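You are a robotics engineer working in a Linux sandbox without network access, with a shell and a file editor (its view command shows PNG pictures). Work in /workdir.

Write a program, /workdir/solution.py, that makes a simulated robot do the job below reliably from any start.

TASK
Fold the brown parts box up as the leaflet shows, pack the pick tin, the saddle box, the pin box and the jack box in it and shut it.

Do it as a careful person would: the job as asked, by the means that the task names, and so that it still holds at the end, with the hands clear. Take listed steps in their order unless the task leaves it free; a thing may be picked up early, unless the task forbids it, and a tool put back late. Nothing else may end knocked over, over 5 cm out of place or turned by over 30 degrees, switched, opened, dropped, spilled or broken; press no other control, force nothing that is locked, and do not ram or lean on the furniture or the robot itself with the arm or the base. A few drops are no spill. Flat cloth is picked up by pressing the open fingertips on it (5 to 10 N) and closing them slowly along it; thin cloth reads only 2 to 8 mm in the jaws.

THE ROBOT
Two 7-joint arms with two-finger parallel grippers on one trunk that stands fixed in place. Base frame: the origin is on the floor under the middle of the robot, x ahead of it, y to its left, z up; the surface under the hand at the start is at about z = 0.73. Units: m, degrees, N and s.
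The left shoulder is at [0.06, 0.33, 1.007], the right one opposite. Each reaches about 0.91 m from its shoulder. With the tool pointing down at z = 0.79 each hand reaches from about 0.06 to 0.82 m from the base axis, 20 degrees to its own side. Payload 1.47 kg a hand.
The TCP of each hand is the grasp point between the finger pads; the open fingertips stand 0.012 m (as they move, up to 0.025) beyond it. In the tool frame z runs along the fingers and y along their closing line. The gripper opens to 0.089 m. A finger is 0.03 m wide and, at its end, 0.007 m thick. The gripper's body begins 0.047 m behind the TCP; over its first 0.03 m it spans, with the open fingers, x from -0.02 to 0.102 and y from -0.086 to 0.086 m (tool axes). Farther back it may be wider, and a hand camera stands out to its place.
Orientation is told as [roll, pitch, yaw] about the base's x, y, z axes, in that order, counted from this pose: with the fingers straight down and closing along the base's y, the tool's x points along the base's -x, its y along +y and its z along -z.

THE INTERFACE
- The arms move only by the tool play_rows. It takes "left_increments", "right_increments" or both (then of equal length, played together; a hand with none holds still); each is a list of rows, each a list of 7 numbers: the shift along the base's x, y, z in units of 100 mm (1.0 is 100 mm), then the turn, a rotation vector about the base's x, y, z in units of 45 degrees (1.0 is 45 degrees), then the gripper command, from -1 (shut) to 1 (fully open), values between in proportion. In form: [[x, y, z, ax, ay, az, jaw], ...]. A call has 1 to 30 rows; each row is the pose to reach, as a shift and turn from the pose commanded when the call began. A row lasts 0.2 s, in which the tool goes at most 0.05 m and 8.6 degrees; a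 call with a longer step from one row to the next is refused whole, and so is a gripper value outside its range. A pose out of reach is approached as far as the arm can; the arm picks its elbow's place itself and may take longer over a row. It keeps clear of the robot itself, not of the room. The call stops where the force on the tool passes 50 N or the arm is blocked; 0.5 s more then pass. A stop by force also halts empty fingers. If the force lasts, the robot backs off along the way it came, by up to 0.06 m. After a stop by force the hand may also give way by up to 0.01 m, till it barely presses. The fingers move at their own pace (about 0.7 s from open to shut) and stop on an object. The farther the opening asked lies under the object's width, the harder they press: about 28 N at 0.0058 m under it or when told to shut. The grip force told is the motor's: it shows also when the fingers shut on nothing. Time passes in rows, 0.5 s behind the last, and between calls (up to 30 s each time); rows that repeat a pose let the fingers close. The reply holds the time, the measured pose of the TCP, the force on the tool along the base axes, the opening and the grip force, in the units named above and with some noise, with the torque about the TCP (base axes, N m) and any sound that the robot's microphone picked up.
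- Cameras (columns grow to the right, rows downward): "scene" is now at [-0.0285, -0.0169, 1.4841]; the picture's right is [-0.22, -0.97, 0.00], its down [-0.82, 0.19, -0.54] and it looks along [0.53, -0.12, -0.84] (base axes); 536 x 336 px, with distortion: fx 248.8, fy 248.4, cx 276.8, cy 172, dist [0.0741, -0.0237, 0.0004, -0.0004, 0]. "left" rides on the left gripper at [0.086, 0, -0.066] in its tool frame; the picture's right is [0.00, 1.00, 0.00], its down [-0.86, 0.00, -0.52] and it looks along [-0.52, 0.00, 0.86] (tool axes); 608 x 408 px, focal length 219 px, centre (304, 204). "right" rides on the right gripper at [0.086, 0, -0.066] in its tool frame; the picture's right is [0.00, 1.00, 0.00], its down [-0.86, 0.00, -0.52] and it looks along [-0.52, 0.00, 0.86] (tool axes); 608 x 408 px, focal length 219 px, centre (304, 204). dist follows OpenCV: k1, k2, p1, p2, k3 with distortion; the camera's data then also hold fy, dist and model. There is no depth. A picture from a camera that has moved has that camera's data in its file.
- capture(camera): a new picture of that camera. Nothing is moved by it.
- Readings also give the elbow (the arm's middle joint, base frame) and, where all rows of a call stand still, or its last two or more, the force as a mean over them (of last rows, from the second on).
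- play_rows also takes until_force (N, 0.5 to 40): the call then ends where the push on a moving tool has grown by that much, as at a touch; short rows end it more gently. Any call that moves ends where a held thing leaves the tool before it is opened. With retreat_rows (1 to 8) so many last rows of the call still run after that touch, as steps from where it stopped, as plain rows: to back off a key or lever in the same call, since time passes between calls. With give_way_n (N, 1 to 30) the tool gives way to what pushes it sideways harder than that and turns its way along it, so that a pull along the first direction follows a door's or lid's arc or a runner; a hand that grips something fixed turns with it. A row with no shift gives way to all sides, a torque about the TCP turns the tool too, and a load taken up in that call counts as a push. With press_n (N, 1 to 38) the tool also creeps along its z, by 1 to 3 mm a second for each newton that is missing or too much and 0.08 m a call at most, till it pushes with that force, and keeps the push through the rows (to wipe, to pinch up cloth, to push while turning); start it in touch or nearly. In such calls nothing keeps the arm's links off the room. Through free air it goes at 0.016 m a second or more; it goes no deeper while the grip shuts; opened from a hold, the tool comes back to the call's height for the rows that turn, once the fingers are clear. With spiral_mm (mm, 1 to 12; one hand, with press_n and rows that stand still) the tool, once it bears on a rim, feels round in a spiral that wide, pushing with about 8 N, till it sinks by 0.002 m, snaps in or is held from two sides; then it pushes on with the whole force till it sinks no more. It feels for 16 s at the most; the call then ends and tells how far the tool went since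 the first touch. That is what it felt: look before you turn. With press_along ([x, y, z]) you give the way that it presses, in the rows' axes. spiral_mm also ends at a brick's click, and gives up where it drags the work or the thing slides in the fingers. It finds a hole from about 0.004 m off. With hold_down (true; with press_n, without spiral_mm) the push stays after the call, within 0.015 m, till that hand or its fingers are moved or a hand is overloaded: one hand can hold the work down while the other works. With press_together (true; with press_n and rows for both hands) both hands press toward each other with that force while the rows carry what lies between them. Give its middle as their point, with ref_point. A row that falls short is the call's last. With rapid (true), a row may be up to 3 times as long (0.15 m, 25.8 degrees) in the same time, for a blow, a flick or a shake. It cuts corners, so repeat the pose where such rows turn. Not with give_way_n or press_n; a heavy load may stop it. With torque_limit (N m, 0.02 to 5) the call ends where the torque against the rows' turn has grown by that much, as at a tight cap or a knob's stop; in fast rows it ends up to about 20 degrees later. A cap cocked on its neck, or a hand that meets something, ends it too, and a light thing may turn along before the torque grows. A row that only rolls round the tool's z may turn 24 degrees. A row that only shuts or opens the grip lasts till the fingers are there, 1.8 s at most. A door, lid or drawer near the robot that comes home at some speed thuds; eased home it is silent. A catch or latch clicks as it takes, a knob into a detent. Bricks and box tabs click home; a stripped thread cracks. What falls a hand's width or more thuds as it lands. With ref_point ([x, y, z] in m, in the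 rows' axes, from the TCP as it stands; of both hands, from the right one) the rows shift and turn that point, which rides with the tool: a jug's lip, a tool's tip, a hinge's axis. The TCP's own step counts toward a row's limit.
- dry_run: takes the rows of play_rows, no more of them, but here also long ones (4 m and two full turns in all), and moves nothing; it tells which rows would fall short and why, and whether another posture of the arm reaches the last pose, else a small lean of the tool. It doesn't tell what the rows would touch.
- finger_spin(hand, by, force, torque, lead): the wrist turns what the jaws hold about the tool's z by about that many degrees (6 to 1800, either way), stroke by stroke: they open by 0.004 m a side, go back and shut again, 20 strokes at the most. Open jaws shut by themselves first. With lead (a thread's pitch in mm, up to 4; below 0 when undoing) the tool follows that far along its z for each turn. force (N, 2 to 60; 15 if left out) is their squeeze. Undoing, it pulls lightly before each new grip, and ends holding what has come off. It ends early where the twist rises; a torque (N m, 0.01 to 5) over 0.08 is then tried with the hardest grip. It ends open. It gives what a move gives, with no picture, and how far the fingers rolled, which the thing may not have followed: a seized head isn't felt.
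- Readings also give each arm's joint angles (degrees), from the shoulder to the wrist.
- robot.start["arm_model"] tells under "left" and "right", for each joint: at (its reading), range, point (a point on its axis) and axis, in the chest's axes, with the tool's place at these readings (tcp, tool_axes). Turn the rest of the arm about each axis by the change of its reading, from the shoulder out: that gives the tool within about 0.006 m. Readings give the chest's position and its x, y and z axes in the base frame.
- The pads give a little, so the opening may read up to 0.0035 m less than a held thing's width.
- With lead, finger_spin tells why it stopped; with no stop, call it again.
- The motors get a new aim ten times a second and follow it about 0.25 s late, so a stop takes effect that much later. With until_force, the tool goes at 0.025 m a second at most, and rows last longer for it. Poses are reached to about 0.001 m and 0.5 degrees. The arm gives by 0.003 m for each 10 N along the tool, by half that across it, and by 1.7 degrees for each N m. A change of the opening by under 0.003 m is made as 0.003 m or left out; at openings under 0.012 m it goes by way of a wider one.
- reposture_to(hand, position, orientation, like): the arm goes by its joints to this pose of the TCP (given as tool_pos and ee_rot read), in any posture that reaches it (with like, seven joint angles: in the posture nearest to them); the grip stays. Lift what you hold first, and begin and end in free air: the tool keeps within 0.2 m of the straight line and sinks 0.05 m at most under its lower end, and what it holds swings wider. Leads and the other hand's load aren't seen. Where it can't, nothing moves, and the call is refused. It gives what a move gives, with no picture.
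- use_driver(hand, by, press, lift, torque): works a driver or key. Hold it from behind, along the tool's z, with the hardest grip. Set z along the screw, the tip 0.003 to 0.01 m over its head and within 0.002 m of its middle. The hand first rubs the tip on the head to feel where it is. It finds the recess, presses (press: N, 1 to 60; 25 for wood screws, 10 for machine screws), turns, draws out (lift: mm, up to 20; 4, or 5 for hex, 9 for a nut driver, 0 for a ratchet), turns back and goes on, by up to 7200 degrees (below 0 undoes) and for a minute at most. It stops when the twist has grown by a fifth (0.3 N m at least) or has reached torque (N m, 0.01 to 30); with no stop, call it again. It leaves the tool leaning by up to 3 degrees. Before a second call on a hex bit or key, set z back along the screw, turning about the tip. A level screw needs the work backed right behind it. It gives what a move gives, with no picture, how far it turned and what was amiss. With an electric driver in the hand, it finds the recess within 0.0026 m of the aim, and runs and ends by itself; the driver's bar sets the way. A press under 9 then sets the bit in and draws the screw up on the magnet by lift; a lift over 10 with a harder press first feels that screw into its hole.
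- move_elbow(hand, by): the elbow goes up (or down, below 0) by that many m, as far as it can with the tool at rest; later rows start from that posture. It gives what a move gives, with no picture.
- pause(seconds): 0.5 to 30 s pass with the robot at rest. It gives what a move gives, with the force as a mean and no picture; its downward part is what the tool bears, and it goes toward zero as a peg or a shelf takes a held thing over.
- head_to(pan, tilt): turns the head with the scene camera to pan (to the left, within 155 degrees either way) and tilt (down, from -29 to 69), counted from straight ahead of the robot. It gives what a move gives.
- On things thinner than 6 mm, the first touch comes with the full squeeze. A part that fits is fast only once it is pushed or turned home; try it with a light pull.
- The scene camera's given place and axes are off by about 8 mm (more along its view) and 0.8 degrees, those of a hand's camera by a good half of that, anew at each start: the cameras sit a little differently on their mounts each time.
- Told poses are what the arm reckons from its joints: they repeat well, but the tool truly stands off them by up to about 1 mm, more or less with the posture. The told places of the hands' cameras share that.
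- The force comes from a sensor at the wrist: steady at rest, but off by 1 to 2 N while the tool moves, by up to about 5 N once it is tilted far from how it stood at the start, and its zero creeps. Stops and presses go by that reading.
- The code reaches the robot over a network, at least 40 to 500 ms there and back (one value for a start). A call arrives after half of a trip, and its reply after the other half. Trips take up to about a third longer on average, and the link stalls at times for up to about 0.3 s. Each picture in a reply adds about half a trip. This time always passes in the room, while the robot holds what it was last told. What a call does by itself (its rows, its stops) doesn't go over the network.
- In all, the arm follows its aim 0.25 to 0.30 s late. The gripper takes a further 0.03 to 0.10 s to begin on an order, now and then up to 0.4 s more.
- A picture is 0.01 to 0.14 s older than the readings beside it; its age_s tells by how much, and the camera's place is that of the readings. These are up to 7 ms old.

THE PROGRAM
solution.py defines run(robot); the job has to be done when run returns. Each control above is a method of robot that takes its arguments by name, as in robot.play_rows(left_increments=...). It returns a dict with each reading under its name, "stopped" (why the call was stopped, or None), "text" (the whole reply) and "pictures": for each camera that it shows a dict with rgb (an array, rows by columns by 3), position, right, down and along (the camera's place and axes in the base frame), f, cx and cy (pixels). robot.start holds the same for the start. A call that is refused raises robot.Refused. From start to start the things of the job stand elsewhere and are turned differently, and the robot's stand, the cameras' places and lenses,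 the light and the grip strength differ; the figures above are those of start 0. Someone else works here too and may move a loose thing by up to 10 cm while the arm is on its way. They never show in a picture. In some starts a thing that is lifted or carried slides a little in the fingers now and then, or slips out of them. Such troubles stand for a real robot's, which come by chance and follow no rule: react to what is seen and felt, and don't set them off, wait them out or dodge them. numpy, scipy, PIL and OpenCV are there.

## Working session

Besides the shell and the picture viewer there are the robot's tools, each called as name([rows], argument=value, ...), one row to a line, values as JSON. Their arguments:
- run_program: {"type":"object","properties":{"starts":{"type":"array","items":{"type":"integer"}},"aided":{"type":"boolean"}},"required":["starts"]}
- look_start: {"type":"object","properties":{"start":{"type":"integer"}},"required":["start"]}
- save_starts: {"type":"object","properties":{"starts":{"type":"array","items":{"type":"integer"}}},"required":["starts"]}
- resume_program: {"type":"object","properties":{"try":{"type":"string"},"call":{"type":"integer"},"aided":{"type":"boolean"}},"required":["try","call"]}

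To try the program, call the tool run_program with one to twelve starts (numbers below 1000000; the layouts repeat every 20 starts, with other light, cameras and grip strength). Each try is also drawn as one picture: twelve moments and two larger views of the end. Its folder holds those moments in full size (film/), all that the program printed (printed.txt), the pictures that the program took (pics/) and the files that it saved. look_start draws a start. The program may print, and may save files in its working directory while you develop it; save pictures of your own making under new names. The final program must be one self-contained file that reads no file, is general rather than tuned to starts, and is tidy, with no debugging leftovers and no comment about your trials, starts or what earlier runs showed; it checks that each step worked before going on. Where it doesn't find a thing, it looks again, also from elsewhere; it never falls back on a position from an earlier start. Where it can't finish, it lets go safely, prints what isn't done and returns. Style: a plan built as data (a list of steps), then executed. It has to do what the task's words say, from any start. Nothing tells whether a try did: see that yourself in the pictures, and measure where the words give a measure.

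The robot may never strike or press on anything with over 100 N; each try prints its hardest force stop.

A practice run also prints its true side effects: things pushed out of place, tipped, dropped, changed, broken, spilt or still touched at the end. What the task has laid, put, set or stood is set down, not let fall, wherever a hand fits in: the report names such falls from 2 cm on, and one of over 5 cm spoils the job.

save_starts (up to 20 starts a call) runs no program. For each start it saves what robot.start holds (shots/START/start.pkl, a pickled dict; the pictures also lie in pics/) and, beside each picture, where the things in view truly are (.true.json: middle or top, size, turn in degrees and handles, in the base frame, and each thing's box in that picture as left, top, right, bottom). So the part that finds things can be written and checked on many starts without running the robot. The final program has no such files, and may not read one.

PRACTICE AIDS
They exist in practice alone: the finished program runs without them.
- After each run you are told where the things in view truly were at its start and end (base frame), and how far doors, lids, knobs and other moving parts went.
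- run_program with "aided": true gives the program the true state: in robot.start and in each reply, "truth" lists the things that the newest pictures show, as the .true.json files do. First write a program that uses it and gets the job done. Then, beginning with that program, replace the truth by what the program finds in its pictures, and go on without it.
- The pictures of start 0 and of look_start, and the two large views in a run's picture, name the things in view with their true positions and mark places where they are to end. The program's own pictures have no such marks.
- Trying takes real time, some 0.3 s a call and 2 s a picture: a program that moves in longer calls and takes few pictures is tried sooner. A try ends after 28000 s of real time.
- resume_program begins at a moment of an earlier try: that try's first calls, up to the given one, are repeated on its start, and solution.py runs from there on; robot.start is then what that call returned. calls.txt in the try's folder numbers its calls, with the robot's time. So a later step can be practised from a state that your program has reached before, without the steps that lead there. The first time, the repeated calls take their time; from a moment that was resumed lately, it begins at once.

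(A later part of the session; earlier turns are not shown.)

```bash
cd /workdir && cat src/vision.py | head -420
```

```text
# ---------------------------------------------------------------- the things

def mirrored(half):
    return half + [(-x, y) for x, y in half[::-1]]


def paired(name, parent, at, outward, outline):
    """A panel on the blank's right and its mirror image on the left."""
    return {f"{side} {name}": Panel(parent.format(side), (sign * at[0], at[1]), 90 + sign * (outward - 90), [(sign * x, y) for x, y in outline])
            for side, sign in (("left", -1), ("right", 1))}


# The flat blank. Each panel hangs on its parent by a crease through a point, and lies outward from it toward a bearing.
Panel = namedtuple("Panel", "parent at outward outline")
PANELS = {
    "tray": Panel(None, (0, 69.1), -90, mirrored([(88, 69.6), (88, -69.6)])),
    **paired("side", "tray", (86.5, 0), 0, [(85.8, 66), (135.6, 66), (135.6, -66), (85.8, -66)]),
    **paired("back ear", "{} side", (0, 65.6), 90, [(89, 64.5), (89, 121.9), (124.3, 121.9), (133.8, 102), (133.8, 64.5)]),
    **paired("front ear", "{} side", (0, -65.6), -90, [(89, -64.5), (89, -125.9), (124.3, -125.9), (133.8, -105.5), (133.8, -64.5)]),
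    "front wall": Panel("tray", (0, -69.1), -90, mirrored([(87.8, -69), (87.8, -119)])),
    "wall top": Panel("front wall", (0, -118.1), -90, mirrored([(85, -118), (85, -126)])),
    "inner wall": Panel("wall top", (0, -125), -90, mirrored([(84, -123.5), (81.3, -172.6), (66, -172.6), (64, -175.5), (32, -175.5), (30, -172.6)])),
    "back wall": Panel("tray", (0, 69.1), 90, mirrored([(86.5, 68.5), (86.5, 118)])),
    "lid": Panel("back wall", (0, 118), 90, mirrored([(83.2, 118), (83.2, 247.5)])),
    **paired("lid wing", "lid", (82, 0), 0, [(82, 124.5), (94, 128.8), (106, 139), (115.5, 153.3), (123.3, 171), (123.3, 223.5), (82, 240)]),
    "lid flap": Panel("lid", (0, 246), 90, mirrored([(77.7, 246), (65.8, 287)])),
}
NAMES = list(PANELS)
SIDES = {-1: "left side", 1: "right side"}
WINGS = {-1: "left lid wing", 1: "right lid wing"}
EARS = {(-1, 1): "left back ear", (1, 1): "right back ear", (-1, -1): "left front ear", (1, -1): "right front ear"}
ROLL = ("front wall", "wall top", "inner wall")

# The angles that each crease, or run of creases, may stand at.
CHOICES = {
    **{(name,): [(a,) for a in range(0, 111, 10)] for name in (*SIDES.values(), *WINGS.values(), "lid flap")},
    **{(name,): [(a,) for a in range(-20, 111, 10)] for name in EARS.values()},
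    ROLL: [(a, b, 0) for a in range(0, 61, 10) for b in range(0, 91, 15)] + [(70, 80, 10), (70, 80, 50), (90, 80, 100)],
    ("tray", "back wall", "lid"): [(tipped * a, a, b) for a in range(0, 61, 6) for tipped in (0, 1) for b in (0, 10)]
    + [(0, a, b) for a in (45, 60, 75, 90) for b in range(15, 91, 15)],
    ("tray", "back wall", "lid", "lid flap"): [(0, 89, 91, 88)],
}


def normalised(vectors):
    return vectors / (np.linalg.norm(vectors, axis=-1, keepdims=True) + 1e-9)


def rim_of(outline, step):
    """Points at about even steps round an outline, and the outward direction at each."""
    corners, points, normals = np.array(outline, float), [], []
    sense = np.sign(cv2.contourArea(corners.astype(np.float32), True))
    for a, b in zip(corners, np.roll(corners, -1, axis=0)):
        length = np.linalg.norm(b - a)
        count = round(length / step)
        points += [a + (b - a) * (k + 0.5) / count for k in range(count)]
        normals += [sense * np.array([b[1] - a[1], a[0] - b[0]]) / length] * count
    return np.array(points), np.array(normals)


class Blank:
    """The blank's panels as masks with one cell a mm, and as points on their faces and rims."""

    CORNER = np.array([-150, -190])

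    def __init__(self):
        self.masks = [cv2.fillPoly(np.zeros((500, 300), np.uint8), [np.int32((panel.outline - self.CORNER - 0.5) * 16)], 1, shift=4) > 0
                      for panel in PANELS.values()]
        rims = [rim_of(panel.outline, 7) for panel in PANELS.values()]
        self.rim_panel = np.concatenate([np.full(len(points), index) for index, (points, _) in enumerate(rims)])
        self.rim, self.outward = (np.pad(np.concatenate(part), ((0, 0), (0, 1))) for part in zip(*rims))
        self.face_panel, rows, columns = np.nonzero(np.array(self.masks)[:, 6::12, 6::12])
        self.face = np.pad(np.c_[columns, rows] * 12 + 6 + self.CORNER, ((0, 0), (0, 1)))

    def covers(self, panel, x, y):
        return self.masks[panel][np.clip(y - self.CORNER[1], 0, 499).astype(int), np.clip(x - self.CORNER[0], 0, 299).astype(int)]


BLANK = Blank()


class Box(Frame):
    """The parts box: the place of its floor, the angle of each crease, and how far the tray is tipped back."""

    def __init__(self, x, y, yaw, angles):
        super().__init__(x, y, yaw)
        self.angles = dict(angles)

    def __getitem__(self, name):
        return self.angles.get(name, 0.0)

    @property
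    def tipped(self):
        return self["tray"] > 20

    def bent(self, angles):
        return Box(*self.origin[:2], self.yaw, {**self.angles, **angles})

    def outline(self):
        """Corner points that span the box, in its own frame."""
        front = -75 if self["front wall"] > 60 else -175
        return np.array([(x * s, y, 0) for s in (-1, 1) for x, y in ((83, front), (125, max(front, -125)), (123, 222), (70, 287))])

    @cached_property
    def frames(self):
        """For each panel, the turn and the shift that take the middle of its card from the flat blank to its place."""
        frames = {None: (self.axes, self.point(0, 0, 1.5))}
        for name, panel in PANELS.items():
            turn = cv2.Rodrigues(np.radians(self[name]) * np.r_[unit(panel.outward - 90), 0])[0]
            (axes, shift), at = frames[panel.parent], np.r_[panel.at, 0] * MM
            frames[name] = axes @ turn, shift + axes @ (at - turn @ at)
        return tuple(np.array(part) for part in zip(*(frames[name] for name in NAMES)))

    def placed(self, panels, points):
        turns, shifts = self.frames
        return np.einsum("nij,nj->ni", turns[panels], points * MM) + shifts[panels]

    def hit(self, eye, rays):
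        """The panel that each ray from the eye meets first, or -1."""
        panels, depths = np.full(len(rays), -1), np.full(len(rays), np.inf)
        for index, (turn, shift) in enumerate(zip(*self.frames)):
            start, (x, y, z) = (eye - shift) @ turn / MM, turn.T @ rays.T
            far = (np.array([[1.3], [-1.3]]) - start[2]) / np.where(z == 0, 1e-9, z)
            met = BLANK.covers(index, start[0] + far * x, start[1] + far * y).any(axis=0) & (far[0] > 0) & (far[0] < depths)
            panels[met], depths[met] = index, far[0, met]
        return panels

    def contour(self, view):
        """The rim points that outline the box in a view: their panels, places in the blank, pixels and outward directions."""
        panels, rim = BLANK.rim_panel, BLANK.rim
        middle, inner, along = (view.project(self.placed(panels, p)) for p in (rim, rim - BLANK.outward, rim + np.cross(BLANK.outward, UP)))
        normals = normalised((along - middle)[:, ::-1] * (1, -1))
        normals *= np.sign(np.sum(normals * (middle - inner), axis=1, keepdims=True))
        face = np.sign(np.sum(normals * (view.project(self.placed(panels, rim + UP)) - middle), axis=1))
        rim = rim + 1.5 * face[:, None] * UP
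        pixels = view.project(self.placed(panels, rim))
        met = self.hit(view.position, view.rays(np.concatenate([pixels + normals * k for k in (-1, 1.5, 4)]))).reshape(3, -1)
        free = (met[0] >= 0) & (met[1] < 0) & (met[2] < 0) & view.shows(pixels, 5)
        return panels[free], rim[free], pixels[free], normals[free]


class Part(Frame):
    def __init__(self, x, y, yaw, size):
        super().__init__(x, y, yaw)
        self.size = size

    def placed(self, points):
        return self.origin + points @ self.axes.T * MM

    def contour(self, view):
        """The points that outline the part in a view, and the outward direction in the picture at each."""
        corners = np.array(list(product((-0.5, 0.5), (-0.5, 0.5), (0, 1)))) * self.size
        pixels = view.project(self.placed(corners))
        hull = cv2.convexHull(pixels.astype(np.float32), returnPoints=False)[:, 0]
        rim, normals = [], []
        for a, b in zip(hull, np.roll(hull, -1)):
            parts = np.linspace(0.17, 0.83, int(np.linalg.norm(corners[b] - corners[a]) // 7))
            rim += [corners[a] + part * (corners[b] - corners[a]) for part in parts]
            normals += [normalised((pixels[b] - pixels[a])[::-1] * (1, -1))] * len(parts)
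        return self.placed(np.array(rim)), np.array(normals)


# ---------------------------------------------------------------- the cameras

class View:
    """One picture, with its camera's place as corrected by the mount: a shift (mm) and a turn in the camera's axes."""

    def __init__(self, camera, picture, mount):
        self.camera, self.mount = camera, mount
        self.told = np.array(picture["position"], float), np.array([picture["right"], picture["down"], picture["along"]], float)
        self.focal = np.array([picture["f"], picture.get("fy") or picture["f"]])
        self.centre = np.array([picture["cx"], picture["cy"]]) - 0.5
        self.dist = picture.get("dist")
        self.rgb = np.asarray(picture["rgb"], np.float32)
        smooth = np.log(cv2.GaussianBlur(self.rgb, (0, 0), 0.8) + 2)
        tint = smooth[..., [0, 2]] - smooth[..., [1]]
        greenish = (tint[..., 0] < -0.12) & (tint[..., 1] < 0.02) & (smooth[..., 1] > 4)
        self.tint = tint - np.median(tint[greenish], axis=0)
        self.light = smooth[..., 1] - np.median(smooth[..., 1][greenish])
        self.mat = (np.linalg.norm(self.tint, axis=2) < 0.11) & (self.light > -1)
        red, blue = self.tint[..., 0], self.tint[..., 1]
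        self.card = (red > 0.25) & (red < 0.75) & (red - blue > 0.36) & (blue < -0.04) & (self.light > -1.5)
        self.plain = (red - blue < 0.26) & (self.light > -1.1)

    def coloured(self, name):
        """The pixels that have this part's colour."""
        red, blue, light = self.tint[..., 0], self.tint[..., 1], self.light
        return {"jack box": (red + 0.45 * blue > 0.48) & (light > -2),
                "saddle box": (blue - 0.3 * red > 0.24) & (red < 0.15) & (light > -1.5),
                "pick tin": (red < -0.12 + 0.35 * np.minimum(light, 0)) & (blue < 0) & (light > -1.5),
                "pin box": (np.hypot(red - 0.27, blue - 0.06) < 0.12) & (light > -0.6)}[name]

    @property
    def position(self):
        return self.told[0] + self.mount[:3] * MM @ self.told[1]

    @property
    def axes(self):
        return cv2.Rodrigues(np.radians(self.mount[3:]))[0] @ self.told[1]

    def distorted(self, points):
        if self.dist is None:
            return points
        (k1, k2, p1, p2, k3), x, y = self.dist, points[..., 0], points[..., 1]
        r2 = np.minimum(x * x + y * y, 2.5)
        scale = 1 + r2 * (k1 + r2 * (k2 + r2 * k3))
        return np.stack([x * scale + 2 * p1 * x * y + p2 * (r2 + 2 * x * x), y * scale + p1 * (r2 + 2 * y * y) + 2 * p2 * x * y], -1)

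    def project(self, points):
        local = (points - self.position) @ self.axes.T
        return self.distorted(local[..., :2] / np.maximum(local[..., 2:], 1e-3)) * self.focal + self.centre

    def rays(self, pixels):
        seen = points = np.clip((pixels - self.centre) / self.focal, -2, 2)
        for _ in range(4):
            points = points + seen - self.distorted(points)
        return np.c_[points, np.ones(len(points))] @ self.axes

    def ground(self, rays):
        """Where these rays meet the table's plane."""
        return self.position + rays * (self.position[2] - TABLE) / np.maximum(-rays[:, 2:], 1e-3)

    def shows(self, pixels, margin=0):
        return np.all((pixels >= margin) & (pixels < np.array(self.rgb.shape[1::-1]) - 1 - margin), axis=-1)

    @staticmethod
    def sample(image, pixels):
        flat = np.clip(pixels, -1e4, 1e4).astype(np.float32)
        return cv2.remap(image.astype(np.float32), flat[..., 0], flat[..., 1], cv2.INTER_LINEAR)

    def edges(self, mask, pixels, normals, reach):
        """How far along each normal, within reach (pixels), the masked thing ends, and whether it clearly does so."""
        steps, rows = np.arange(-reach - 4, reach + 4.1, 0.5), np.arange(len(pixels))[:, None]
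        lines = pixels[:, None] + steps[:, None] * normals[:, None]
        drop = cv2.filter2D(self.sample(mask, lines), -1, np.array([[1] * 6 + [0] + [-1] * 6]) / 6)[:, 8:-8]
        best = np.argmax(drop - 0.03 * np.abs(steps[8:-8]), axis=1)[:, None]
        sideways = normals[:, None, ::-1] * (1, -1)
        colours = np.mean([self.sample(self.rgb, lines[rows, best + np.arange(17)] + k * sideways) for k in (-1, 0, 1)], axis=0)
        inside, outside = colours[:, :3].mean(axis=1) + 1, colours[:, -3:].mean(axis=1) + 1
        hue = normalised(normalised(outside) - normalised(inside))
        rises = np.diff(np.einsum("nkc,nc->nk", colours, hue), axis=1).clip(0)
        offsets = steps[8 + best[:, 0]] + rises ** 2 @ np.arange(-3.75, 4, 0.5) / (np.sum(rises ** 2, axis=1) + 1e-9)
        return offsets, (drop[rows, best][:, 0] > 0.6) & (np.sum((outside - inside) * hue, axis=1) > 8)


class Mat:
    """The free part of the green mat: its near edge, its far end at the leaflet, and the room round each place."""

    STEP, X, Y = 0.005, np.arange(0.1, 1.0, 0.005), np.arange(-0.7, 0.6, 0.005)

    def __init__(self, views, box, parts):
        grid = np.stack(np.meshgrid(self.X, self.Y, [TABLE], indexing="ij"), -1)[:, :, 0]
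        mat = np.any([v.sample(v.mat, v.project(grid)) > 0.5 for v in views], axis=0)
        mat = cv2.morphologyEx(mat.astype(np.uint8), cv2.MORPH_OPEN, np.ones((5, 5), np.uint8)) > 0
        middle = np.abs(self.Y + 0.2) < 0.2
        self.near = self.X[np.argmax(mat[:, middle].mean(axis=1) > 0.3)]
        local = box.local(grid)
        free = mat | (grid[..., 0] < self.near + 0.02) | ((np.abs(local[..., 0]) < 150) & (np.abs(local[..., 1] - 56) < 245))
        for part in parts:
            free |= np.linalg.norm(grid[..., :2] - part.origin[:2] - (0.007, 0), axis=2) < 0.055
        taken = cv2.morphologyEx((~free).astype(np.uint8), cv2.MORPH_OPEN, np.ones((9, 9), np.uint8))
        self.distances = cv2.distanceTransform(1 - taken, cv2.DIST_L2, 5) * self.STEP
        ahead = taken[:, np.abs(self.Y - 0.02) < 0.2].any(axis=1) & (self.X > self.near + 0.3)
        self.far = self.X[np.argmax(ahead)] if ahead.any() else self.X[-1]

    def room(self, point):
        """The distance (m) from a point to the nearest thing that stands on or beside the mat."""
        return self.distances[np.abs(self.X - point[0]).argmin(), np.abs(self.Y - point[1]).argmin()]


class Evidence:
    """A thinned set of the views' pixels round the box, against which a shape of the box is rated."""

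    def __init__(self, views, box, on_wood):
        self.samples = []
        for view in views:
            stride = 2 if view.camera == "scene" else 4
            pixels = np.stack(np.meshgrid(*(np.arange(0, n, stride) for n in view.rgb.shape[1::-1])), -1).reshape(-1, 2)
            rays, toward = view.rays(pixels), box.point(0, 55, 40) - view.position
            near = np.linalg.norm(np.cross(rays, toward), axis=1) < 0.27 * np.linalg.norm(rays, axis=1)
            card, plain, light = (image[pixels[:, 1], pixels[:, 0]] for image in (view.card, view.plain, view.light))
            keep = near & (card | plain) & ~on_wood(view, rays)
            keep &= card | (cv2.dilate(view.card.astype(np.uint8), np.ones((31, 31)))[pixels[:, 1], pixels[:, 0]] > 0) | (pixels.sum(axis=1) % (4 * stride) == 0)
            self.samples.append((view.position, rays[keep], card[keep], light[keep]))

    def misfit(self, box):
        """The count of pixels that contradict this shape, by their colour or by an uneven shade within a panel."""
        total = 0
        for eye, rays, card, light in self.samples:
            panels = box.hit(eye, rays)
            total += np.sum((panels >= 0) != card)
            panels, light = panels[card & (panels >= 0)], light[card & (panels >= 0)]
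            shade = np.bincount(panels, light) / np.maximum(np.bincount(panels), 1)
            total += 0.6 * np.minimum(((light - shade[panels]) / 0.3) ** 2, 1).sum()
        return total


def adjust(residuals, values, belief, spread):
    """Robust least squares, from the values on, with each held to a belief within its spread."""
    for _ in range(2):
        errors, step = residuals(values), np.zeros(len(values))
        slopes = np.array([(residuals(values + 0.02 * change) - errors) / 0.02 for change in np.eye(len(values))])
        for scale in (4, 2, 1, 0.7, 0.7):
            weighted = slopes / (1 + ((errors + step @ slopes) / scale) ** 2)
            step = -np.linalg.solve(weighted @ slopes.T + np.diag(spread ** -2.0), weighted @ errors + (values - belief) / spread ** 2)
        values = values + step
    return values


class Eyes:
    def __init__(self, robot):
        self.robot, self.mounts = robot, {camera: np.zeros(6) for camera in ("scene", *HANDS)}
        self.table_edge = -1.0

    def on_wood(self, view, rays):
        """Whether these rays end on the table's near edge, which has the card's colour."""
        return np.abs(view.ground(rays)[:, 0] - self.table_edge + 0.015) < 0.027

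    def view(self, camera):
        return View(camera, self.robot.capture(camera=camera)["pictures"][camera], self.mounts[camera])

    def fit(self, views, box, spreads, give=0.35, reaches=(9, 5, 2.5)):
        """Draws the box's outline onto the card's edges, by its place, the creases in spreads and the cameras' mounts.

        Returns the share of the outline that then lies on an edge, and the box.
        """
        def unpack(values):
            mounts = dict(zip(self.mounts, values[3 + len(spreads):].reshape(-1, 6)))
            for view in views:
                view.mount = mounts[view.camera]
            return Box(*values[:2] * MM, wrap(values[2]), {**box.angles, **dict(zip(spreads, values[3:]))})

        def residuals(values):
            shape = unpack(values)
            return np.concatenate([np.sum((view.project(shape.placed(panels, rim)) - pixels) * normals, axis=1)
                                   for view, panels, rim, pixels, normals in matches])

        values = belief = np.concatenate([box.origin[:2] / MM, [box.yaw], [box[name] for name in spreads], *self.mounts.values()])
        spread = np.r_[50, 50, 20, list(spreads.values()), give * np.tile([4, 4, 4, 0.4, 0.4, 0.4], len(self.mounts))]
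        for reach in reaches:
            matches, count = [], 0
            for view in views:
                panels, rim, pixels, normals = unpack(values).contour(view)
                if len(pixels):
                    offsets, clear = view.edges(view.card, pixels, normals, reach)
                    behind = view.sample(view.light, (pixels + (offsets[:, None] + 3) * normals)[None])[0]
                    telling = (behind > -0.8) & ~self.on_wood(view, view.rays(pixels))
                    use, count = clear & telling, count + telling.sum()
                    matches.append((view, panels[use], rim[use], (pixels + offsets[:, None] * normals)[use], normals[use]))
            if sum(len(match[1]) for match in matches) < 30:
                return 0, box
            values = adjust(residuals, values, belief, spread)
        return np.sum(np.abs(residuals(values)) < 1) / count, unpack(values)

    @staticmethod
    def search(views, box, unknown):
        """The likeliest places of a box of this shape anywhere on the table, leaving out the panels that are unknown."""
        step, span, rise = 0.008, 40, 0.02
        xs, ys = np.arange(0.2 - span * step, 0.85 + span * step, step), np.arange(-0.4 - span * step, 0.5 + span * step, step)
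        known = ~np.isin(BLANK.face_panel, [NAMES.index(name) for name in unknown if name != "tray"])
        points = Box(0, 0, 0, box.angles).placed(BLANK.face_panel[known], BLANK.face[known])[::2]
        levels = np.round((points[:, 2] - TABLE) / rise).astype(int).clip(0)
        grids = [np.stack(np.meshgrid(xs, ys, [TABLE + 0.002 + level * rise], indexing="ij"), -1)[:, :, 0] for level in range(levels.max() + 1)]
        votes = [sum(v.sample(v.card - 2.0 * v.mat, v.project(grid)) for v in views) for grid in grids]
        found = []
        for yaw in range(-180, 180, 6):
            cells = np.round((points @ rot("z", yaw).T)[:, :2] / step).astype(int) + span
            total = sum(votes[level][i:i + len(xs) - 2 * span, j:j + len(ys) - 2 * span] for level, (i, j) in zip(levels, cells))
            i, j = np.unravel_index(total.argmax(), total.shape)
            found.append((total[i, j], Box(xs[i + span], ys[j + span], yaw, box.angles)))
        best = []
        for _, place in sorted(found, key=lambda f: -f[0]):
            if all(abs(wrap(place.yaw - other.yaw)) > 25 for other in best):
                best.append(place)
        return best[:4]

    def shape(self, views, box, bent):
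        """Tries the creases at all their angles and fits the place and the angles closely, in turns; returns what fit does."""
        evidence, found = Evidence(views, box, self.on_wood), None
        for _ in range(3):
            before = box
            for names in sorted(CHOICES, key=lambda names: -np.isin(names, bent).mean()):
                best = min((box.bent(dict(zip(names, angles))) for angles in CHOICES[names]), key=evidence.misfit)
                if evidence.misfit(box) - evidence.misfit(best) > (12 if set(names) & set(bent) else 40):
                    box = best
            if box is not before or not found:
                spreads = {name: 12.0 if name in bent and name != "inner wall" else 2.0 for name in NAMES}
                spreads.update(dict.fromkeys(("tray", "back wall", "lid"), 12.0) if box.tipped else {"tray": 0.1})
                found = self.fit(views, box, spreads)
            if box is before:
                break
            box = found[1]
        return found

    def find_box(self, views, old, bent=()):
        """The box near where it was, else anywhere on the table; bent names the creases that have been worked on."""
        self.path='near'
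        if old is None:
            found = [self.fit(views, place, {}, 2, (14, 9, 5, 2.5)) for place in self.search(views, Box(0, 0, 0, {}), ())]
        else:
            found = [self.shape(views, old, bent)]
            self.first=found[0][0]
            if found[0][0] < 0.8:
                self.path='search'
                places = [self.fit(views, place, {}) for place in self.search(views, old, bent)]
                for _, place in sorted(places, key=lambda f: -f[0])[:2]:
                    found.append(self.shape(views, place, bent))
        share, box = max(found, key=lambda f: f[0])
        self.share=share
        if share < 0.6:
            raise Trouble("the box is not in sight")
        return self.fit(views, box, {}, 0.35 if old else 2, (2.5,))[1]

    def calibrate(self, views, box):
        """Finds how the cameras sit on their mounts, from views of the flat blank from several sides."""
        share, box = self.fit(views, box, {}, 1.5, (14, 10, 6, 3, 2))
        self.share=share
        if share < 0.7:
            raise Trouble("the views of the blank do not agree")
```

```bash
cd /workdir && sed -n 420,480p src/vision.py && cat src/log.py && cat src/aided.py && cat lg.sh && sed -n 1,330p src/job.py
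```

```text
            raise Trouble("the views of the blank do not agree")
        self.mounts = {view.camera: view.mount for view in views}
        return box

    @staticmethod
    def fit_part(views, name, place):
        """The pose near a place at which the part's outline has the most contrast; returns that contrast (0 to 1) too."""
        rounding = (2.5, 3, 1.5) if name == "pick tin" else 0
        part = Part(*place[:2], 0, np.subtract(PARTS[name], rounding))
        masks = [cv2.GaussianBlur(view.coloured(name).astype(np.float32), (0, 0), 0.8) for view in views]
        for shifts, turns in ((np.arange(-20, 21, 2.0), np.arange(0, 180, 6)), (np.arange(-2.5, 2.6, 0.5), np.arange(-5, 6))):
            shifts, found = np.array(list(product(shifts, shifts, [0]))) * MM, []
            for turn in turns:
                trial, total = Part(*part.origin[:2], part.yaw + turn, part.size), 0
                for view, mask in zip(views, masks):
                    points, normals = trial.contour(view)
                    pixels = view.project(points + shifts[:, None])
                    inner, outer = (view.sample(view.rgb, pixels + k * normals) for k in (-1, 1))
                    contrast = np.linalg.norm(inner - outer, axis=2) / (np.linalg.norm(inner + outer, axis=2) + 40)
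                    total += np.mean(contrast / (contrast + 0.06) * (1 - view.sample(mask, pixels + 3 * normals)), axis=1) / len(views)
                found.append((total.max(), Part(*(trial.origin + shifts[total.argmax()])[:2], trial.yaw, part.size)))
            share, part = max(found, key=lambda f: f[0])
        return share, Part(*part.origin[:2], part.yaw, PARTS[name])

    def find_part(self, views, name):
        """A part by its colour, with mat or card round it, and by its outline; None if it is not in sight."""
        step = 0.003
        grid = np.stack(np.meshgrid(np.arange(0.15, 0.9, step), np.arange(-0.66, 0.48, step), [TABLE + 0.014], indexing="ij"), -1)[:, :, 0]
        radius = np.hypot(*np.mgrid[-18:19, -18:19]) * step / MM
        middle, ring = (zone / zone.sum() for zone in (radius < 20, (radius > 44) & (radius < 54)))
        spots = []
        for view in views:
            pixels = view.project(grid)
            spot = cv2.filter2D(view.sample(view.coloured(name), pixels), -1, middle - 2 * ring)
            whole = cv2.erode(view.shows(pixels).astype(np.uint8), (radius < 38).astype(np.uint8))
            spots.append(spot.clip(0) * whole * (cv2.filter2D(view.sample(view.mat | view.card, pixels), -1, ring) > 0.35))
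        total, found = sum(spots), []
        for _ in range(2):
            at = np.unravel_index(total.argmax(), total.shape)
            seeing = [view for view, spot in zip(views, spots) if spot[at] > 0.2]
            if seeing:
                share, part = self.fit_part(seeing, name, grid[at])
                found.append((share * total[at], share, part, len(seeing)))
            total = total * (np.linalg.norm(grid - grid[at], axis=2) > 0.06)
        self.found = found
        found = [f for f in found if f[1] > 0.3]
        return max(found, key=lambda f: f[0])[2] if found else None

    @staticmethod
    def moved(before, now, box):
        """Whether card has given way to mat, or mat to card, round the box between two pictures from one place."""
        changed = cv2.morphologyEx(((before.card & now.mat) | (before.mat & now.card)).astype(np.uint8), cv2.MORPH_OPEN, np.ones((2, 2), np.uint8))
        scale = now.focal[0] * MM / ((box.origin - now.position) @ now.axes[2])
        return changed.sum() / scale ** 2


# ================================================================ development only
import pickle, time
np.set_printoptions(precision=1, suppress=True, linewidth=200)
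SH={'left side':'LS','right side':'RS','left front ear':'LFE','right front ear':'RFE','left back ear':'LBE','right back ear':'RBE','front wall':'FW','wall top':'WT','inner wall':'IW','back wall':'BW','lid':'LID','left lid wing':'LW','right lid wing':'RW','lid flap':'FL','tray':'TR'}
LOG=open('log.txt','w'); REC=[]; KNOWN={}; ST={'n':0,'t':0,'step':'','job':None}
def log(*a): print(*a,file=LOG,flush=True)
class Logged:
    def __init__(s,robot): s.r=robot; s.start=robot.start; s.Refused=robot.Refused
    def __getattr__(s,n):
        def call(**k):
            r=getattr(s.r,n)(**k); ST['n']+=1
            if n=='dry_run': return r
            ST['t']=r.get('time_s',ST['t']); ST['reply']=r
            T=things(r); ch={k:T[k]['now'] for k in SH if k in T and abs(T[k]['now']-KNOWN.get(k,0))>1.5}; KNOWN.update({k:T[k]['now'] for k in SH if k in T})
            if n not in ('capture','dry_run'):
                import inspect
                where='/'.join(f'{f.function}' for f in inspect.stack()[1:7][::-1] if f.function not in ('play','move','carry_out','run','_co','carry'))
                log(f"#{ST['n']} {r.get('time_s')} {where} {[a for a in k if 'incr' not in a] or ''} {r.get('stopped') or ''} "+' '.join(f"\n     {h[0]} q={np.round(r[h+'_joint angles']).astype(int).tolist()} p={np.round(np.array(r[h+'_tool_pos'])*1e3,1).tolist()} f={r[h+'_ft_force']} o={r[h+'_opening']*1e3:.1f}" for h in HANDS if h+'_increments' in k or k.get('hand')==h or n=='pause' or 'limit' in str(r.get('stopped')))+' '+str({a:v for a,v in r.items() if not any(w in a for w in ('left_','right_','time_s','chest','head','text','pictures','truth','stopped','joints allow'))} or ''))
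            if 'heard' in r.get('text',''): log('     HEARD',re.findall(r'heard:.*',r['text']),n)
            if ch: log('     T '+' '.join(f'{SH[k]}={v:.0f}' for k,v in ch.items()),[round(c*1e3) for c in T['brown parts box']['centre']]+[T['brown parts box']['yaw'],T['brown parts box']['tilt']] if 'brown parts box' in T else '')
            return r
        return call
def things(r):
    t=r.get('truth') or []
    return {x['name'].replace('brown parts box ',''):x for x in (t['things'] if isinstance(t,dict) else t) if x['name'].startswith('brown parts') or x['name'] in PARTS}
_view=Eyes.view
def view(self,camera):
    v=_view(self,camera); v.truth=things(ST['reply']); v.call=ST['n']; return v
Eyes.view=view
def true_box(views,old):
    T={}
    for v in views: T.update(v.truth)
    if 'brown parts box' not in T: return None
    b=T['brown parts box']; ang=dict(old.angles) if old else {}; ang.update(KNOWN)
    ang.update({k:T[k]['now'] for k in SH if k in T}); ang['tray']=b['tilt']
    flat={'left side':(-86.5,0),'right side':(86.5,0),'back wall':(0,69.1),'front wall':(0,-69.1)}
    lid={'back wall':(0,69.1),'lid':(0,118),'left lid wing':(-82,182),'right lid wing':(82,182),'lid flap':(0,246)}
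    P=lid if b['tilt']>10 else {**flat,**lid} if abs(ang.get('back wall',0))+abs(ang.get('lid',0))<3 else flat
    pts=[(v,T[k]['pivot'][:2]) for k,v in P.items() if k in T]+([((0,0),b['centre'][:2])] if b['tilt']<=10 else [])
    if not pts: pts=[((0,69.1-69.1*unit(b['tilt'])[0]),b['centre'][:2])]
    a=np.array([p[0] for p in pts])*MM; c=np.array([p[1] for p in pts]); am,cm=a.mean(0),c.mean(0); H=(a-am).T@(c-cm); yaw=b['yaw']
    if len(pts)>2: yaw+=np.clip(wrap(np.degrees(np.arctan2(H[0,1]-H[1,0],H[0,0]+H[1,1]))-yaw),-.5,.5)
    return Box(*(cm-rot('z',yaw)[:2,:2]@am),yaw,ang)
def true_part(views,name):
    for v in views:
        if name in v.truth:
            t=v.truth[name]
            if t['tilt']>10: log('TILTED',t)
            return Part(*t['centre'][:2],t['yaw'],PARTS[name])
def record(kind,views,**more):
    REC.append(dict(kind=kind,step=ST['step'],calls=[(v.call,v.camera) for v in views],truth=[v.truth for v in views],**more)); pickle.dump(REC,open('rec.pkl','wb'))
def plain(b): return b and (b.origin[0],b.origin[1],b.yaw,dict(b.angles))
SEEN={}
def state(b):
    now={SH[k]:round(v) for k,v in b.angles.items() if k in SH and abs(v-SEEN.get(SH[k],0))>2.5}; SEEN.update(now)
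    return f"({b.origin[0]*1e3:.0f},{b.origin[1]*1e3:.0f},{b.yaw:.0f}) "+' '.join(f'{k}={v}' for k,v in now.items())
_co=Job.carry_out
def carry(self,step):
    ST['step']=step.name; ST['job']=self; log(f"== {step.name} (after call {ST['n']})")
    pickle.dump(dict(box=plain(self.box),mat=self.mat and self.mat.__dict__,clicks=self.arms.clicks,bends=self.wing_bends,call=ST['n'],eyes={k:v for k,v in self.eyes.__dict__.items() if k!='robot'}),open(f'step{PLAN.index(step):02d}.pkl','wb'))
    ok=_co(self,step)
    if step is PLAN[0] and ok: log(f'mat {self.mat.near:.3f} {self.mat.far:.3f}')
    return ok
Job.carry_out=carry
_run=run
def run(robot):
    robot=Logged(robot)
    if RESUME:
        d=pickle.load(open(f'/workdir/runs/{RESUME[0]}/step{RESUME[1]:02d}.pkl','rb')); job=Job(robot); ST['n']=d['call']
        job.box=Box(*d['box']); job.mat=Mat.__new__(Mat); job.mat.__dict__.update(d['mat']); job.arms.clicks=d.get('clicks',0); job.wing_bends=d['bends']; job.eyes.__dict__.update(d['eyes']); job.look()
        for step in PLAN[RESUME[1]:STOP]:
            if not job.carry_out(step): print('FAILED',step.name); break
    else:
        if STOP: del PLAN[STOP:]
        _run(robot)
    print('sim',round(ST['t']),'calls',ST['n'])
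def find_box(self,views,old,bent=()):
    b=true_box(views,old)
    if b is None: raise Trouble('no box in sight')
    record('box',views,old=plain(old),true=plain(b),bent=bent); log('LOOK',ST['step'],'|',state(b)); return b
def find_part(self,views,name,box):
    p=true_part(views,name); record('part',views,name=name,box=plain(box)); return p
def calibrate(self,views,box):
    b=true_box(views,box); record('cal',views,true=plain(b)); return b
def moved(self,before,now,box):
    b=true_box([now],box); m=b is not None and (b.distance(box)>4 or abs(wrap(b.yaw-box.yaw))>2.5); record('moved',[before,now],moved=m,box=plain(box)); return m
Eyes.find_box,Eyes.find_part,Eyes.calibrate,Eyes.moved=find_box,find_part,calibrate,moved
#!/bin/bash
# lg.sh RUN[_startN] [from-pattern] [lines]: compact log
case $1 in *_*) f=/workdir/runs/$1/log.txt;; *) f=$(ls -d /workdir/runs/$(printf %03d $1)_* | head -1)/log.txt;; esac
sed -n "/^== ${2:-}/,\$p" $f | grep -vE "look/|withdraw|straighten" | awk '/^#/{h=$0; sub(/^#[0-9]+ [0-9.]+ /,"",h); n=$1; next} /^     [lr] q=/{ if(h!="") {match($0,/f=\[[^]]*\] o=[0-9.-]*/); printf "%s %s %s %s\n", n, substr(h,1,70), $1, substr($0,RSTART,RLENGTH)}; h=""; next} {print}' | cut -c1-170 | head -${3:-80}

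# ---------------------------------------------------------------- the job

ASIDE = -0.32


def finger_reach(direction, lean):
    """How far (mm) the shut, chamfered fingers stand out from their end's middle toward a bearing in the (y, z) plane."""
    corners = [side * across * unit(-lean) + back * unit(90 - lean) for across, back in ((4, 0), (13, 9), (13, 30)) for side in (-1, 1)]
    return max(corner @ unit(direction) for corner in corners)


def on_inner_wall(angles, along):
    """(d, z) at the front wall's crease of a point so far (mm) along the inner wall, for the three creases' angles."""
    return sum(length * unit(angle) for length, angle in zip((49, 6.9, along), np.cumsum(angles))) + (0, 1.5)


class Job:
    def __init__(self, robot):
        self.robot, self.arms, self.eyes = robot, Arms(robot), Eyes(robot)
        self.box, self.mat, self.views, self.parts = None, None, {}, {}
        self.carried, self.holder, self.wing_bends, self.attempt, self.acted = None, None, {}, 0, False

    # ------------------------------------------------------------ looking

    def lookout(self, hand):
        """A pose high beside the box, from which the hand's camera sees all of it and the arm hides nothing."""
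        points = np.array([(0.4, 0.08, 0)])
        if self.box:
            points = np.array([self.box.point(0, y) for y in ((0, 160) if self.box["back wall"] > 20 else (40,))])
        x = np.clip(points[:, 0].mean() + 0.07, 0.42, min(0.58, self.mat.far - 0.14) if self.mat else 0.5)
        y = SIGN[hand] * np.clip((SIGN[hand] * points[:, 1]).max() + 0.24, 0.12, 0.42)
        return Pose([x, y, TABLE + 0.22], tool(180, 20, 90 * SIGN[hand]), 0)

    def withdraw(self, *hands):
        """Lifts the hands clear and takes them to their lookouts."""
        arms = self.arms
        low = [h for h in hands if arms.aim[h].tip[2] < TABLE + 0.06]
        if low:
            arms.move({h: arms.aim[h].shifted(0.05 * UP) for h in low}, speed=0.12)
            arms.settle(*low)
        arms.go({h: self.lookout(h) for h in hands}, 190)
        self.holder = None

    def look(self, bent=()):
        self.withdraw(*HANDS)
        for hand in HANDS:
            self.arms.straighten(hand, self.lookout(hand))
        self.views = {camera: self.eyes.view(camera) for camera in ("scene", *HANDS)}
        self.parts = {}
        self.box = self.eyes.find_box(list(self.views.values()), self.box, bent)

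    def part(self, name):
        if name not in self.parts:
            self.parts[name] = self.eyes.find_part(list(self.views.values()), name, self.box)
        return self.parts[name]

    def survey(self):
        """Finds the flat blank, sets the cameras right by it, and maps the mat."""
        arms = self.arms
        arms.note(self.robot.head_to(pan=2, tilt=55))
        self.box = self.mat = None
        for hand in HANDS:
            arms.straighten(hand, self.lookout(hand))
        self.look()
        views, target = list(self.views.values()), self.box.point(0, 50)
        for hand in HANDS:
            shoulder = arms.chain[hand].shoulder
            for turn in (50, 285):
                yaw = bearing(target - shoulder) + SIGN[hand] * turn
                reach = target[:2] - 0.035 * unit(yaw) - shoulder[:2]
                place = shoulder[:2] + reach * min(1, 0.56 / np.linalg.norm(reach))
                arms.go({hand: Pose([min(place[0], 0.52), place[1], TABLE + 0.2], tool(yaw), 0)}, 200)
                views.append(self.eyes.view(hand))
            if hand == RIGHT:
                views.append(self.eyes.view("scene"))
            self.withdraw(hand)
        self.box = self.eyes.calibrate(views, self.box)
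        self.parts = {}
        parts = [self.part(name) for name in PARTS]
        self.mat = Mat([v for v in views if v.camera == "scene"], self.box, [p for p in parts if p])

    def approach(self, poses, height=100):
        """Takes the hands close to the box and makes sure that it has not been moved since the last look."""
        self.arms.go(poses, height)
        camera = next((h for h in HANDS if h not in poses and h != self.holder), "scene")
        if self.eyes.moved(self.views[camera], self.eyes.view(camera), self.box):
            raise Trouble("the box has been moved")

    def station(self, name):
        """Where the box is worked on, so that both hands reach and the lid stays clear of the leaflet."""
        near, far = self.mat.near, self.mat.far
        if name == "sides" and wrap(self.box.yaw) < 0:
            return Frame(min(max(0.42, near + 0.12), far - 0.32), 0.02, -90)
        if name == "sides":
            return Frame(min(max(0.45, near + 0.19), far - 0.21), 0.02, 90)
        if name == "wings":
            return Frame(max(min(0.575, far - 0.1), near + 0.27), -0.01, 78)
        return Frame(max(0.45, near + 0.135), {"walls": 0.02, "flap": -0.06, "packing": -0.03}[name], 0)

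    def stands_at(self, name):
        goal = self.station(name)
        return self.box.distance(goal) < 35 and abs(wrap(self.box.yaw - goal.yaw)) < 12

    # ------------------------------------------------------------ the parts

    def choose_grip(self, name, part, upright):
        """The tool's turn and lean on the part that is within reach and keeps clearest of other things."""
        others = [p for p in map(self.part, PARTS) if p and p is not self.part(name)]
        choices = []
        for turn in (90, -90) if upright else (0, 90, 180, -90):
            for lean in (0,) if upright else (0, 12, -12, 22, 32):
                pose = self.grip_pose(part, turn, lean, 14)
                across, camera = pose.axes[:, 1], pose.axes[:, 0]
                fingers = [pose.tip + side * across * (pose.gap / 2 + out * MM) + along * camera * MM
                           for side in (-1, 1) for out in (0, 12) for along in (-15, 0, 15)]
                squeeze = min((np.max(np.abs(p.local(f)[:2]) - np.array(p.size[:2]) / 2) for p in others for f in fingers), default=50)
                body = pose.backed(65).tip
                room = min(self.mat.room(p) for p in (body + 0.1 * camera, body + 0.08 * across, body - 0.08 * across))
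                cost = abs(lean) + 8 * max(0, 6 - squeeze) + 2000 * max(0, 0.025 - room)
                choices.append((cost + abs(self.arms.turn_of(RIGHT, pose.axes) + (250 if upright else 130)) / 40, turn, lean))
        for _, turn, lean in sorted(choices):
            pose = self.grip_pose(part, turn, lean, 14)
            if self.arms.chain[RIGHT].reaches(pose) and self.arms.chain[RIGHT].reaches(pose.backed(60)):
                return turn, lean
        raise Trouble(f"the {name} is out of reach")

    @staticmethod
    def grip_pose(part, turn, lean, slack):
        width = part.size[0 if turn % 180 else 1]
        return part.pose(0, 0, 4.5 + 15 * abs(unit(lean)[1]), tool(turn, lean, turn), width + slack)

    def pick_up(self, name, upright):
        """Grips the part after a last look from close above it; returns the part as found and the grip."""
        arms, part = self.arms, self.part(name)
        if part is None:
            raise Trouble(f"the {name} is not in sight")
        for _ in range(4):
            grip = self.choose_grip(name, part, upright)
            arms.go({RIGHT: self.grip_pose(part, *grip, 20).backed(60)}, 90)
            expected, part = part, self.eyes.find_part([self.eyes.view(RIGHT)], name, self.box)
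            if part is None:
                raise Trouble(f"the {name} is no longer where it was")
            part = Part(*part.origin[:2], expected.yaw + wrap(part.yaw - expected.yaw, 180), part.size)
            if part.distance(expected) < 12 and abs(part.yaw - expected.yaw) < 12:
                break
        else:
            raise Trouble(f"the {name} does not lie still")
        arms.move({RIGHT: [self.grip_pose(part, *grip, 14).backed(26), self.grip_pose(part, *grip, 14)]}, speed=0.08)
        arms.move({RIGHT: self.grip_pose(part, *grip, -8)}, rest=1)
        self.carried = name, part.size[0 if grip[0] % 180 else 1]
        self.check_grip()
        return part, grip

    def check_grip(self):
        name, width = self.carried
        if not -5 < self.arms.opening(RIGHT) - width < 3:
            raise Trouble(f"the {name} is not in the fingers")

    def put_down(self, pose, slack):
        """Lowers the carried part to the pose, which is on its support, and opens the fingers."""
        arms = self.arms
        self.check_grip()
        arms.move({RIGHT: pose.shifted(0.021 * UP)}, speed=0.1, carrying=True)
        arms.lower(RIGHT, pose.tip[2] - 0.0005)
        self.check_grip()
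        if arms.aim[RIGHT].tip[2] > pose.tip[2] + 0.013:
            raise Trouble(f"the {self.carried[0]} has met something on its way down")
        pose, self.carried = arms.aim[RIGHT].opened(self.carried[1] + slack), None
        arms.move({RIGHT: pose}, rest=1)
        arms.move({RIGHT: pose.backed(60)}, speed=0.12)

    def free_spot(self, name):
        """The place on the right of the mat, out of the folding's way, that is nearest to hand."""
        others = [p for p in map(self.part, PARTS) if p and p is not self.part(name)]
        first = max(0.35, self.mat.near + 0.07)
        spots = [Frame(x, y, 0) for x in np.arange(first, first + 0.3, 0.01) for y in np.arange(ASIDE - 0.025, -0.6, -0.01)]
        spots = [s for s in spots if self.mat.room(s.origin) > 0.09 and all(s.distance(p) > 88 for p in others)]
        if not spots:
            raise Trouble(f"there is no free place for the {name}")
        return min(spots, key=lambda s: s.origin[0] - 1.05 * s.origin[1])

    def set_aside(self, name):
        spot = self.free_spot(name)
        part, grip = self.pick_up(name, upright=False)
        pose = self.grip_pose(Part(*spot.origin[:2], -90 - grip[0], part.size), *grip, -8)
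        above = pose.shifted(0.024 * UP)
        self.arms.go({RIGHT: above}, (above.tip[2] - TABLE) / MM, carrying=True)
        self.put_down(pose, 14)

    def is_aside(self, name):
        part = self.part(name)
        return part is not None and part.origin[1] < ASIDE and part.origin[0] < 0.62 and self.mat.room(part.origin) > 0.085

    def pack(self, name):
        """Carries the part low to the front wall, over it, and down to its place."""
        part, _ = self.pick_up(name, upright=True)
        (x, y), gap, arms, box = SLOTS[name], part.size[0] - 8, self.arms, self.box
        arms.go({RIGHT: box.pose(x, -120, 29, tool(90), gap)}, 29, carrying=True)
        self.check_grip()
        if self.eyes.moved(self.views[LEFT], self.eyes.view(LEFT), box):
            raise Trouble("the box has been moved")
        arms.move({RIGHT: [box.pose(x, -112, 61, tool(90), gap), box.pose(x, y, 61, tool(90), gap)]}, speed=0.15, carrying=True)
        self.put_down(box.pose(x, y, 7.5, tool(90), gap), 6)

    def is_packed(self, name):
        part = self.part(name)
        return part is not None and bool(np.all(np.abs(self.box.local(part.origin)[:2] - (0, 2)) < (60, 46)))

    # ------------------------------------------------------------ ways to handle card

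    def hold(self, hand, x, y, toward, lean=18, height=100, raised=0):
        """Presses the card on the table with shut fingers, and keeps that push while the other hand works.

        A lid that is raised by some angle is pushed down first; the tray then tips up behind it.
        """
        arms, box = self.arms, self.box
        touch = box.pose(x, y, 3 + 15 * unit(lean)[1], tool(toward + 180, lean, toward))
        angles = np.linspace(raised + 14, 8, 5) if raised > 10 else [0]
        way = [Pose(touch.swung(box.point(0, 69.1), box.axes[:, 0], a).tip + 0.012 * UP, touch.axes, 0) for a in angles]
        self.approach({hand: way[0]}, height)
        if raised > 10:
            arms.move({hand: way}, speed=0.06)
        free = arms.force(hand)
        arms.move({hand: [touch, touch.shifted(-0.014 * UP)]}, speed=0.03, rest=2)
        arms.move({hand: arms.aim[hand].shifted((arms.force(hand) - free) * (1, 1, 0) / 1600)}, rest=1)
        arms.play({hand: [arms.aim[hand]] * 3}, press_n=26, press_along=[0, 0, -1], hold_down=True)
        self.holder = hand

    def hold_lid(self, hand, x, y, toward):
        box = self.box
        self.hold(hand, x, y, toward, lean=25, height=190, raised=box["back wall"] + box["lid"] - box["tray"])

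    def pry(self, hinge, width, path, retreat, push):
        """Sets a fingertip on the table against a panel's edge and lifts the edge by friction along a path.

        Tells whether the edge stayed on the finger to the end.
        """
        arms, hand = self.arms, hinge.hand
        arms.go({hand: hinge.pose(width + 7, 20, 9, 50)}, 80)
        arms.move({hand: [hinge.pose(width + 7, z, 9, 50) for z in (8, -2)]}, speed=0.04)
        floor = hinge.outer_finger(arms.measured(hand))[1]
        arms.move({hand: hinge.pose(width + 5, floor - 1.5, 9, 50)})
        arms.move({hand: [hinge.pose(width + 5 + d, floor + z, lean, 50) for d, z, lean in path]},
                  speed=0.02, wait=9, press_n=push, press_along=(-hinge.out).tolist())
        loaded = arms.force(hand)
        arms.move({hand: retreat}, speed=0.045)
        arms.settle(hand)
        return (loaded - arms.force(hand)) @ hinge.out > 2

    def slip_under(self, hinge, width):
        """Slides the outer finger, as a ramp, under a panel's edge that stands ajar."""
        arms, hand = self.arms, hinge.hand
        arms.move({hand: hinge.pose(width + 8, 5, 38, 30)}, speed=0.06, rest=1)
        free = arms.force(hand)
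        arms.move({hand: hinge.pose(width - 9, 5, 38, 30)}, speed=0.04, rest=1)
        if (arms.force(hand) - free) @ hinge.out > 7:
            raise Trouble("the fingertip has met the card's edge")

    def lift(self, hinge, width, angle, push=12):
        """Gets the outer finger under a panel that stands at this angle, and raises it to 60 degrees."""
        arms, hand = self.arms, hinge.hand
        if angle < 10:
            path = [(*(width * (unit(a) - (1, 0))), 9 + 0.55 * a) for a in (12, 24, 36, 48)]
            self.pry(hinge, width, path, [hinge.under(40, width + 2, 38, 50), hinge.under(30, width + 20, 38, 40)], push)
        else:
            arms.go({hand: hinge.under(40, width + 22, 38, 30)}, 80)
        way = [hinge.under(40, width - 16, 38), hinge.under(60, 0.55 * width, 28)]
        if angle < 28:
            self.slip_under(hinge, width)
            way = [hinge.pose(width - 12, 5, 38, 30), hinge.under(25, width - 13, 38, 28)] + way
        arms.move({hand: way}, speed=0.04)

    def pinch(self, hand, pose, least=1.2, most=7):
        self.arms.move({hand: pose}, rest=1)
        if not least < self.arms.opening(hand) < most:
            raise Trouble("the card is not between the fingers")

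    def grab(self, hand, pose, height, **thickness):
        self.approach({hand: pose.opened(36).backed(50)}, height)
        self.arms.move({hand: pose.opened(36)}, speed=0.08)
        self.pinch(hand, pose, **thickness)

    def release(self, hand):
        pose = self.arms.aim[hand].opened(40)
        self.arms.move({hand: [pose, pose.backed(55)]}, speed=0.08)

    def drag(self, hand, goal):
        """Slides and turns the gripped box to the goal, keeping it off the leaflet."""
        box, grip, way = self.box, self.arms.aim[hand], []
        for part in np.linspace(0, 1, 9)[1:]:
            turn, place = part * wrap(goal.yaw - box.yaw), box.origin + part * (goal.origin - box.origin)
            ahead = (box.outline() @ rot("z", box.yaw + turn)[0]).max() * MM
            place[0] = min(place[0], self.mat.far - 0.025 - ahead)
            way.append(grip.swung(box.origin, UP, turn).shifted(place - box.origin))
        self.arms.move({hand: way}, speed=0.1, turn=30, carrying=True)
        self.box = Box(*place[:2], goal.yaw, box.angles)

    def bring(self, name):
        """Takes the box by its right side wall to a station."""
        box = self.box
        hand = RIGHT if wrap(box.yaw) < -20 else LEFT
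        if box.tipped:
            pose = box.pose(86.5, 18.6, 32, tool(90)).swung(box.point(0, 69.1, 1.5), box.axes[:, 0], -box["tray"])
            pose = Pose(pose.tip, box.axes @ tool(90, 18, 90), 0)
        else:
            pose = Hinge(box, (86.5, 0), 0, hand).astride(90, 0)
        self.grab(hand, pose, 180 if box["back wall"] > 20 else 100)
        self.drag(hand, self.station(name))
        self.release(hand)

    # ------------------------------------------------------------ the leaflet's steps

    def side_hinge(self, hand, flipped=False):
        """The side wall that faces this hand's way: its sign along the box's x, and its hinge."""
        side = 1 if SIGN[hand] * self.box.axes[1, 0] > 0 else -1
        return side, Hinge(self.box, (86.5 * side, 0), 90 - 90 * side, hand, flipped)

    def choose_side(self, hands):
        """The hand, and which way round, that has the easiest reach to its side wall; another one after failures."""
        choices = []
        for hand in hands:
            chain, hinge = self.arms.chain[hand], self.side_hinge(hand)[1]
            q = chain.posture(hinge.pose(56, 0, 9, 50))
            for flipped in (False, True):
                hinge = self.side_hinge(hand, flipped)[1]
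                way = [hinge.pose(58, 5, lean, 50) for lean in (9, 16, 24, 31, 38)] + [hinge.astride(a, 0) for a in (60, 70, 80, 90)]
                twisted = q is None or flipped != (abs(q[6]) > 90)
                ease = min(chain.ease(way[k]) for k in (0, 4, -1))
                choices.append((not self.arms.could_go(hand, way), twisted, -ease, hand, flipped))
```

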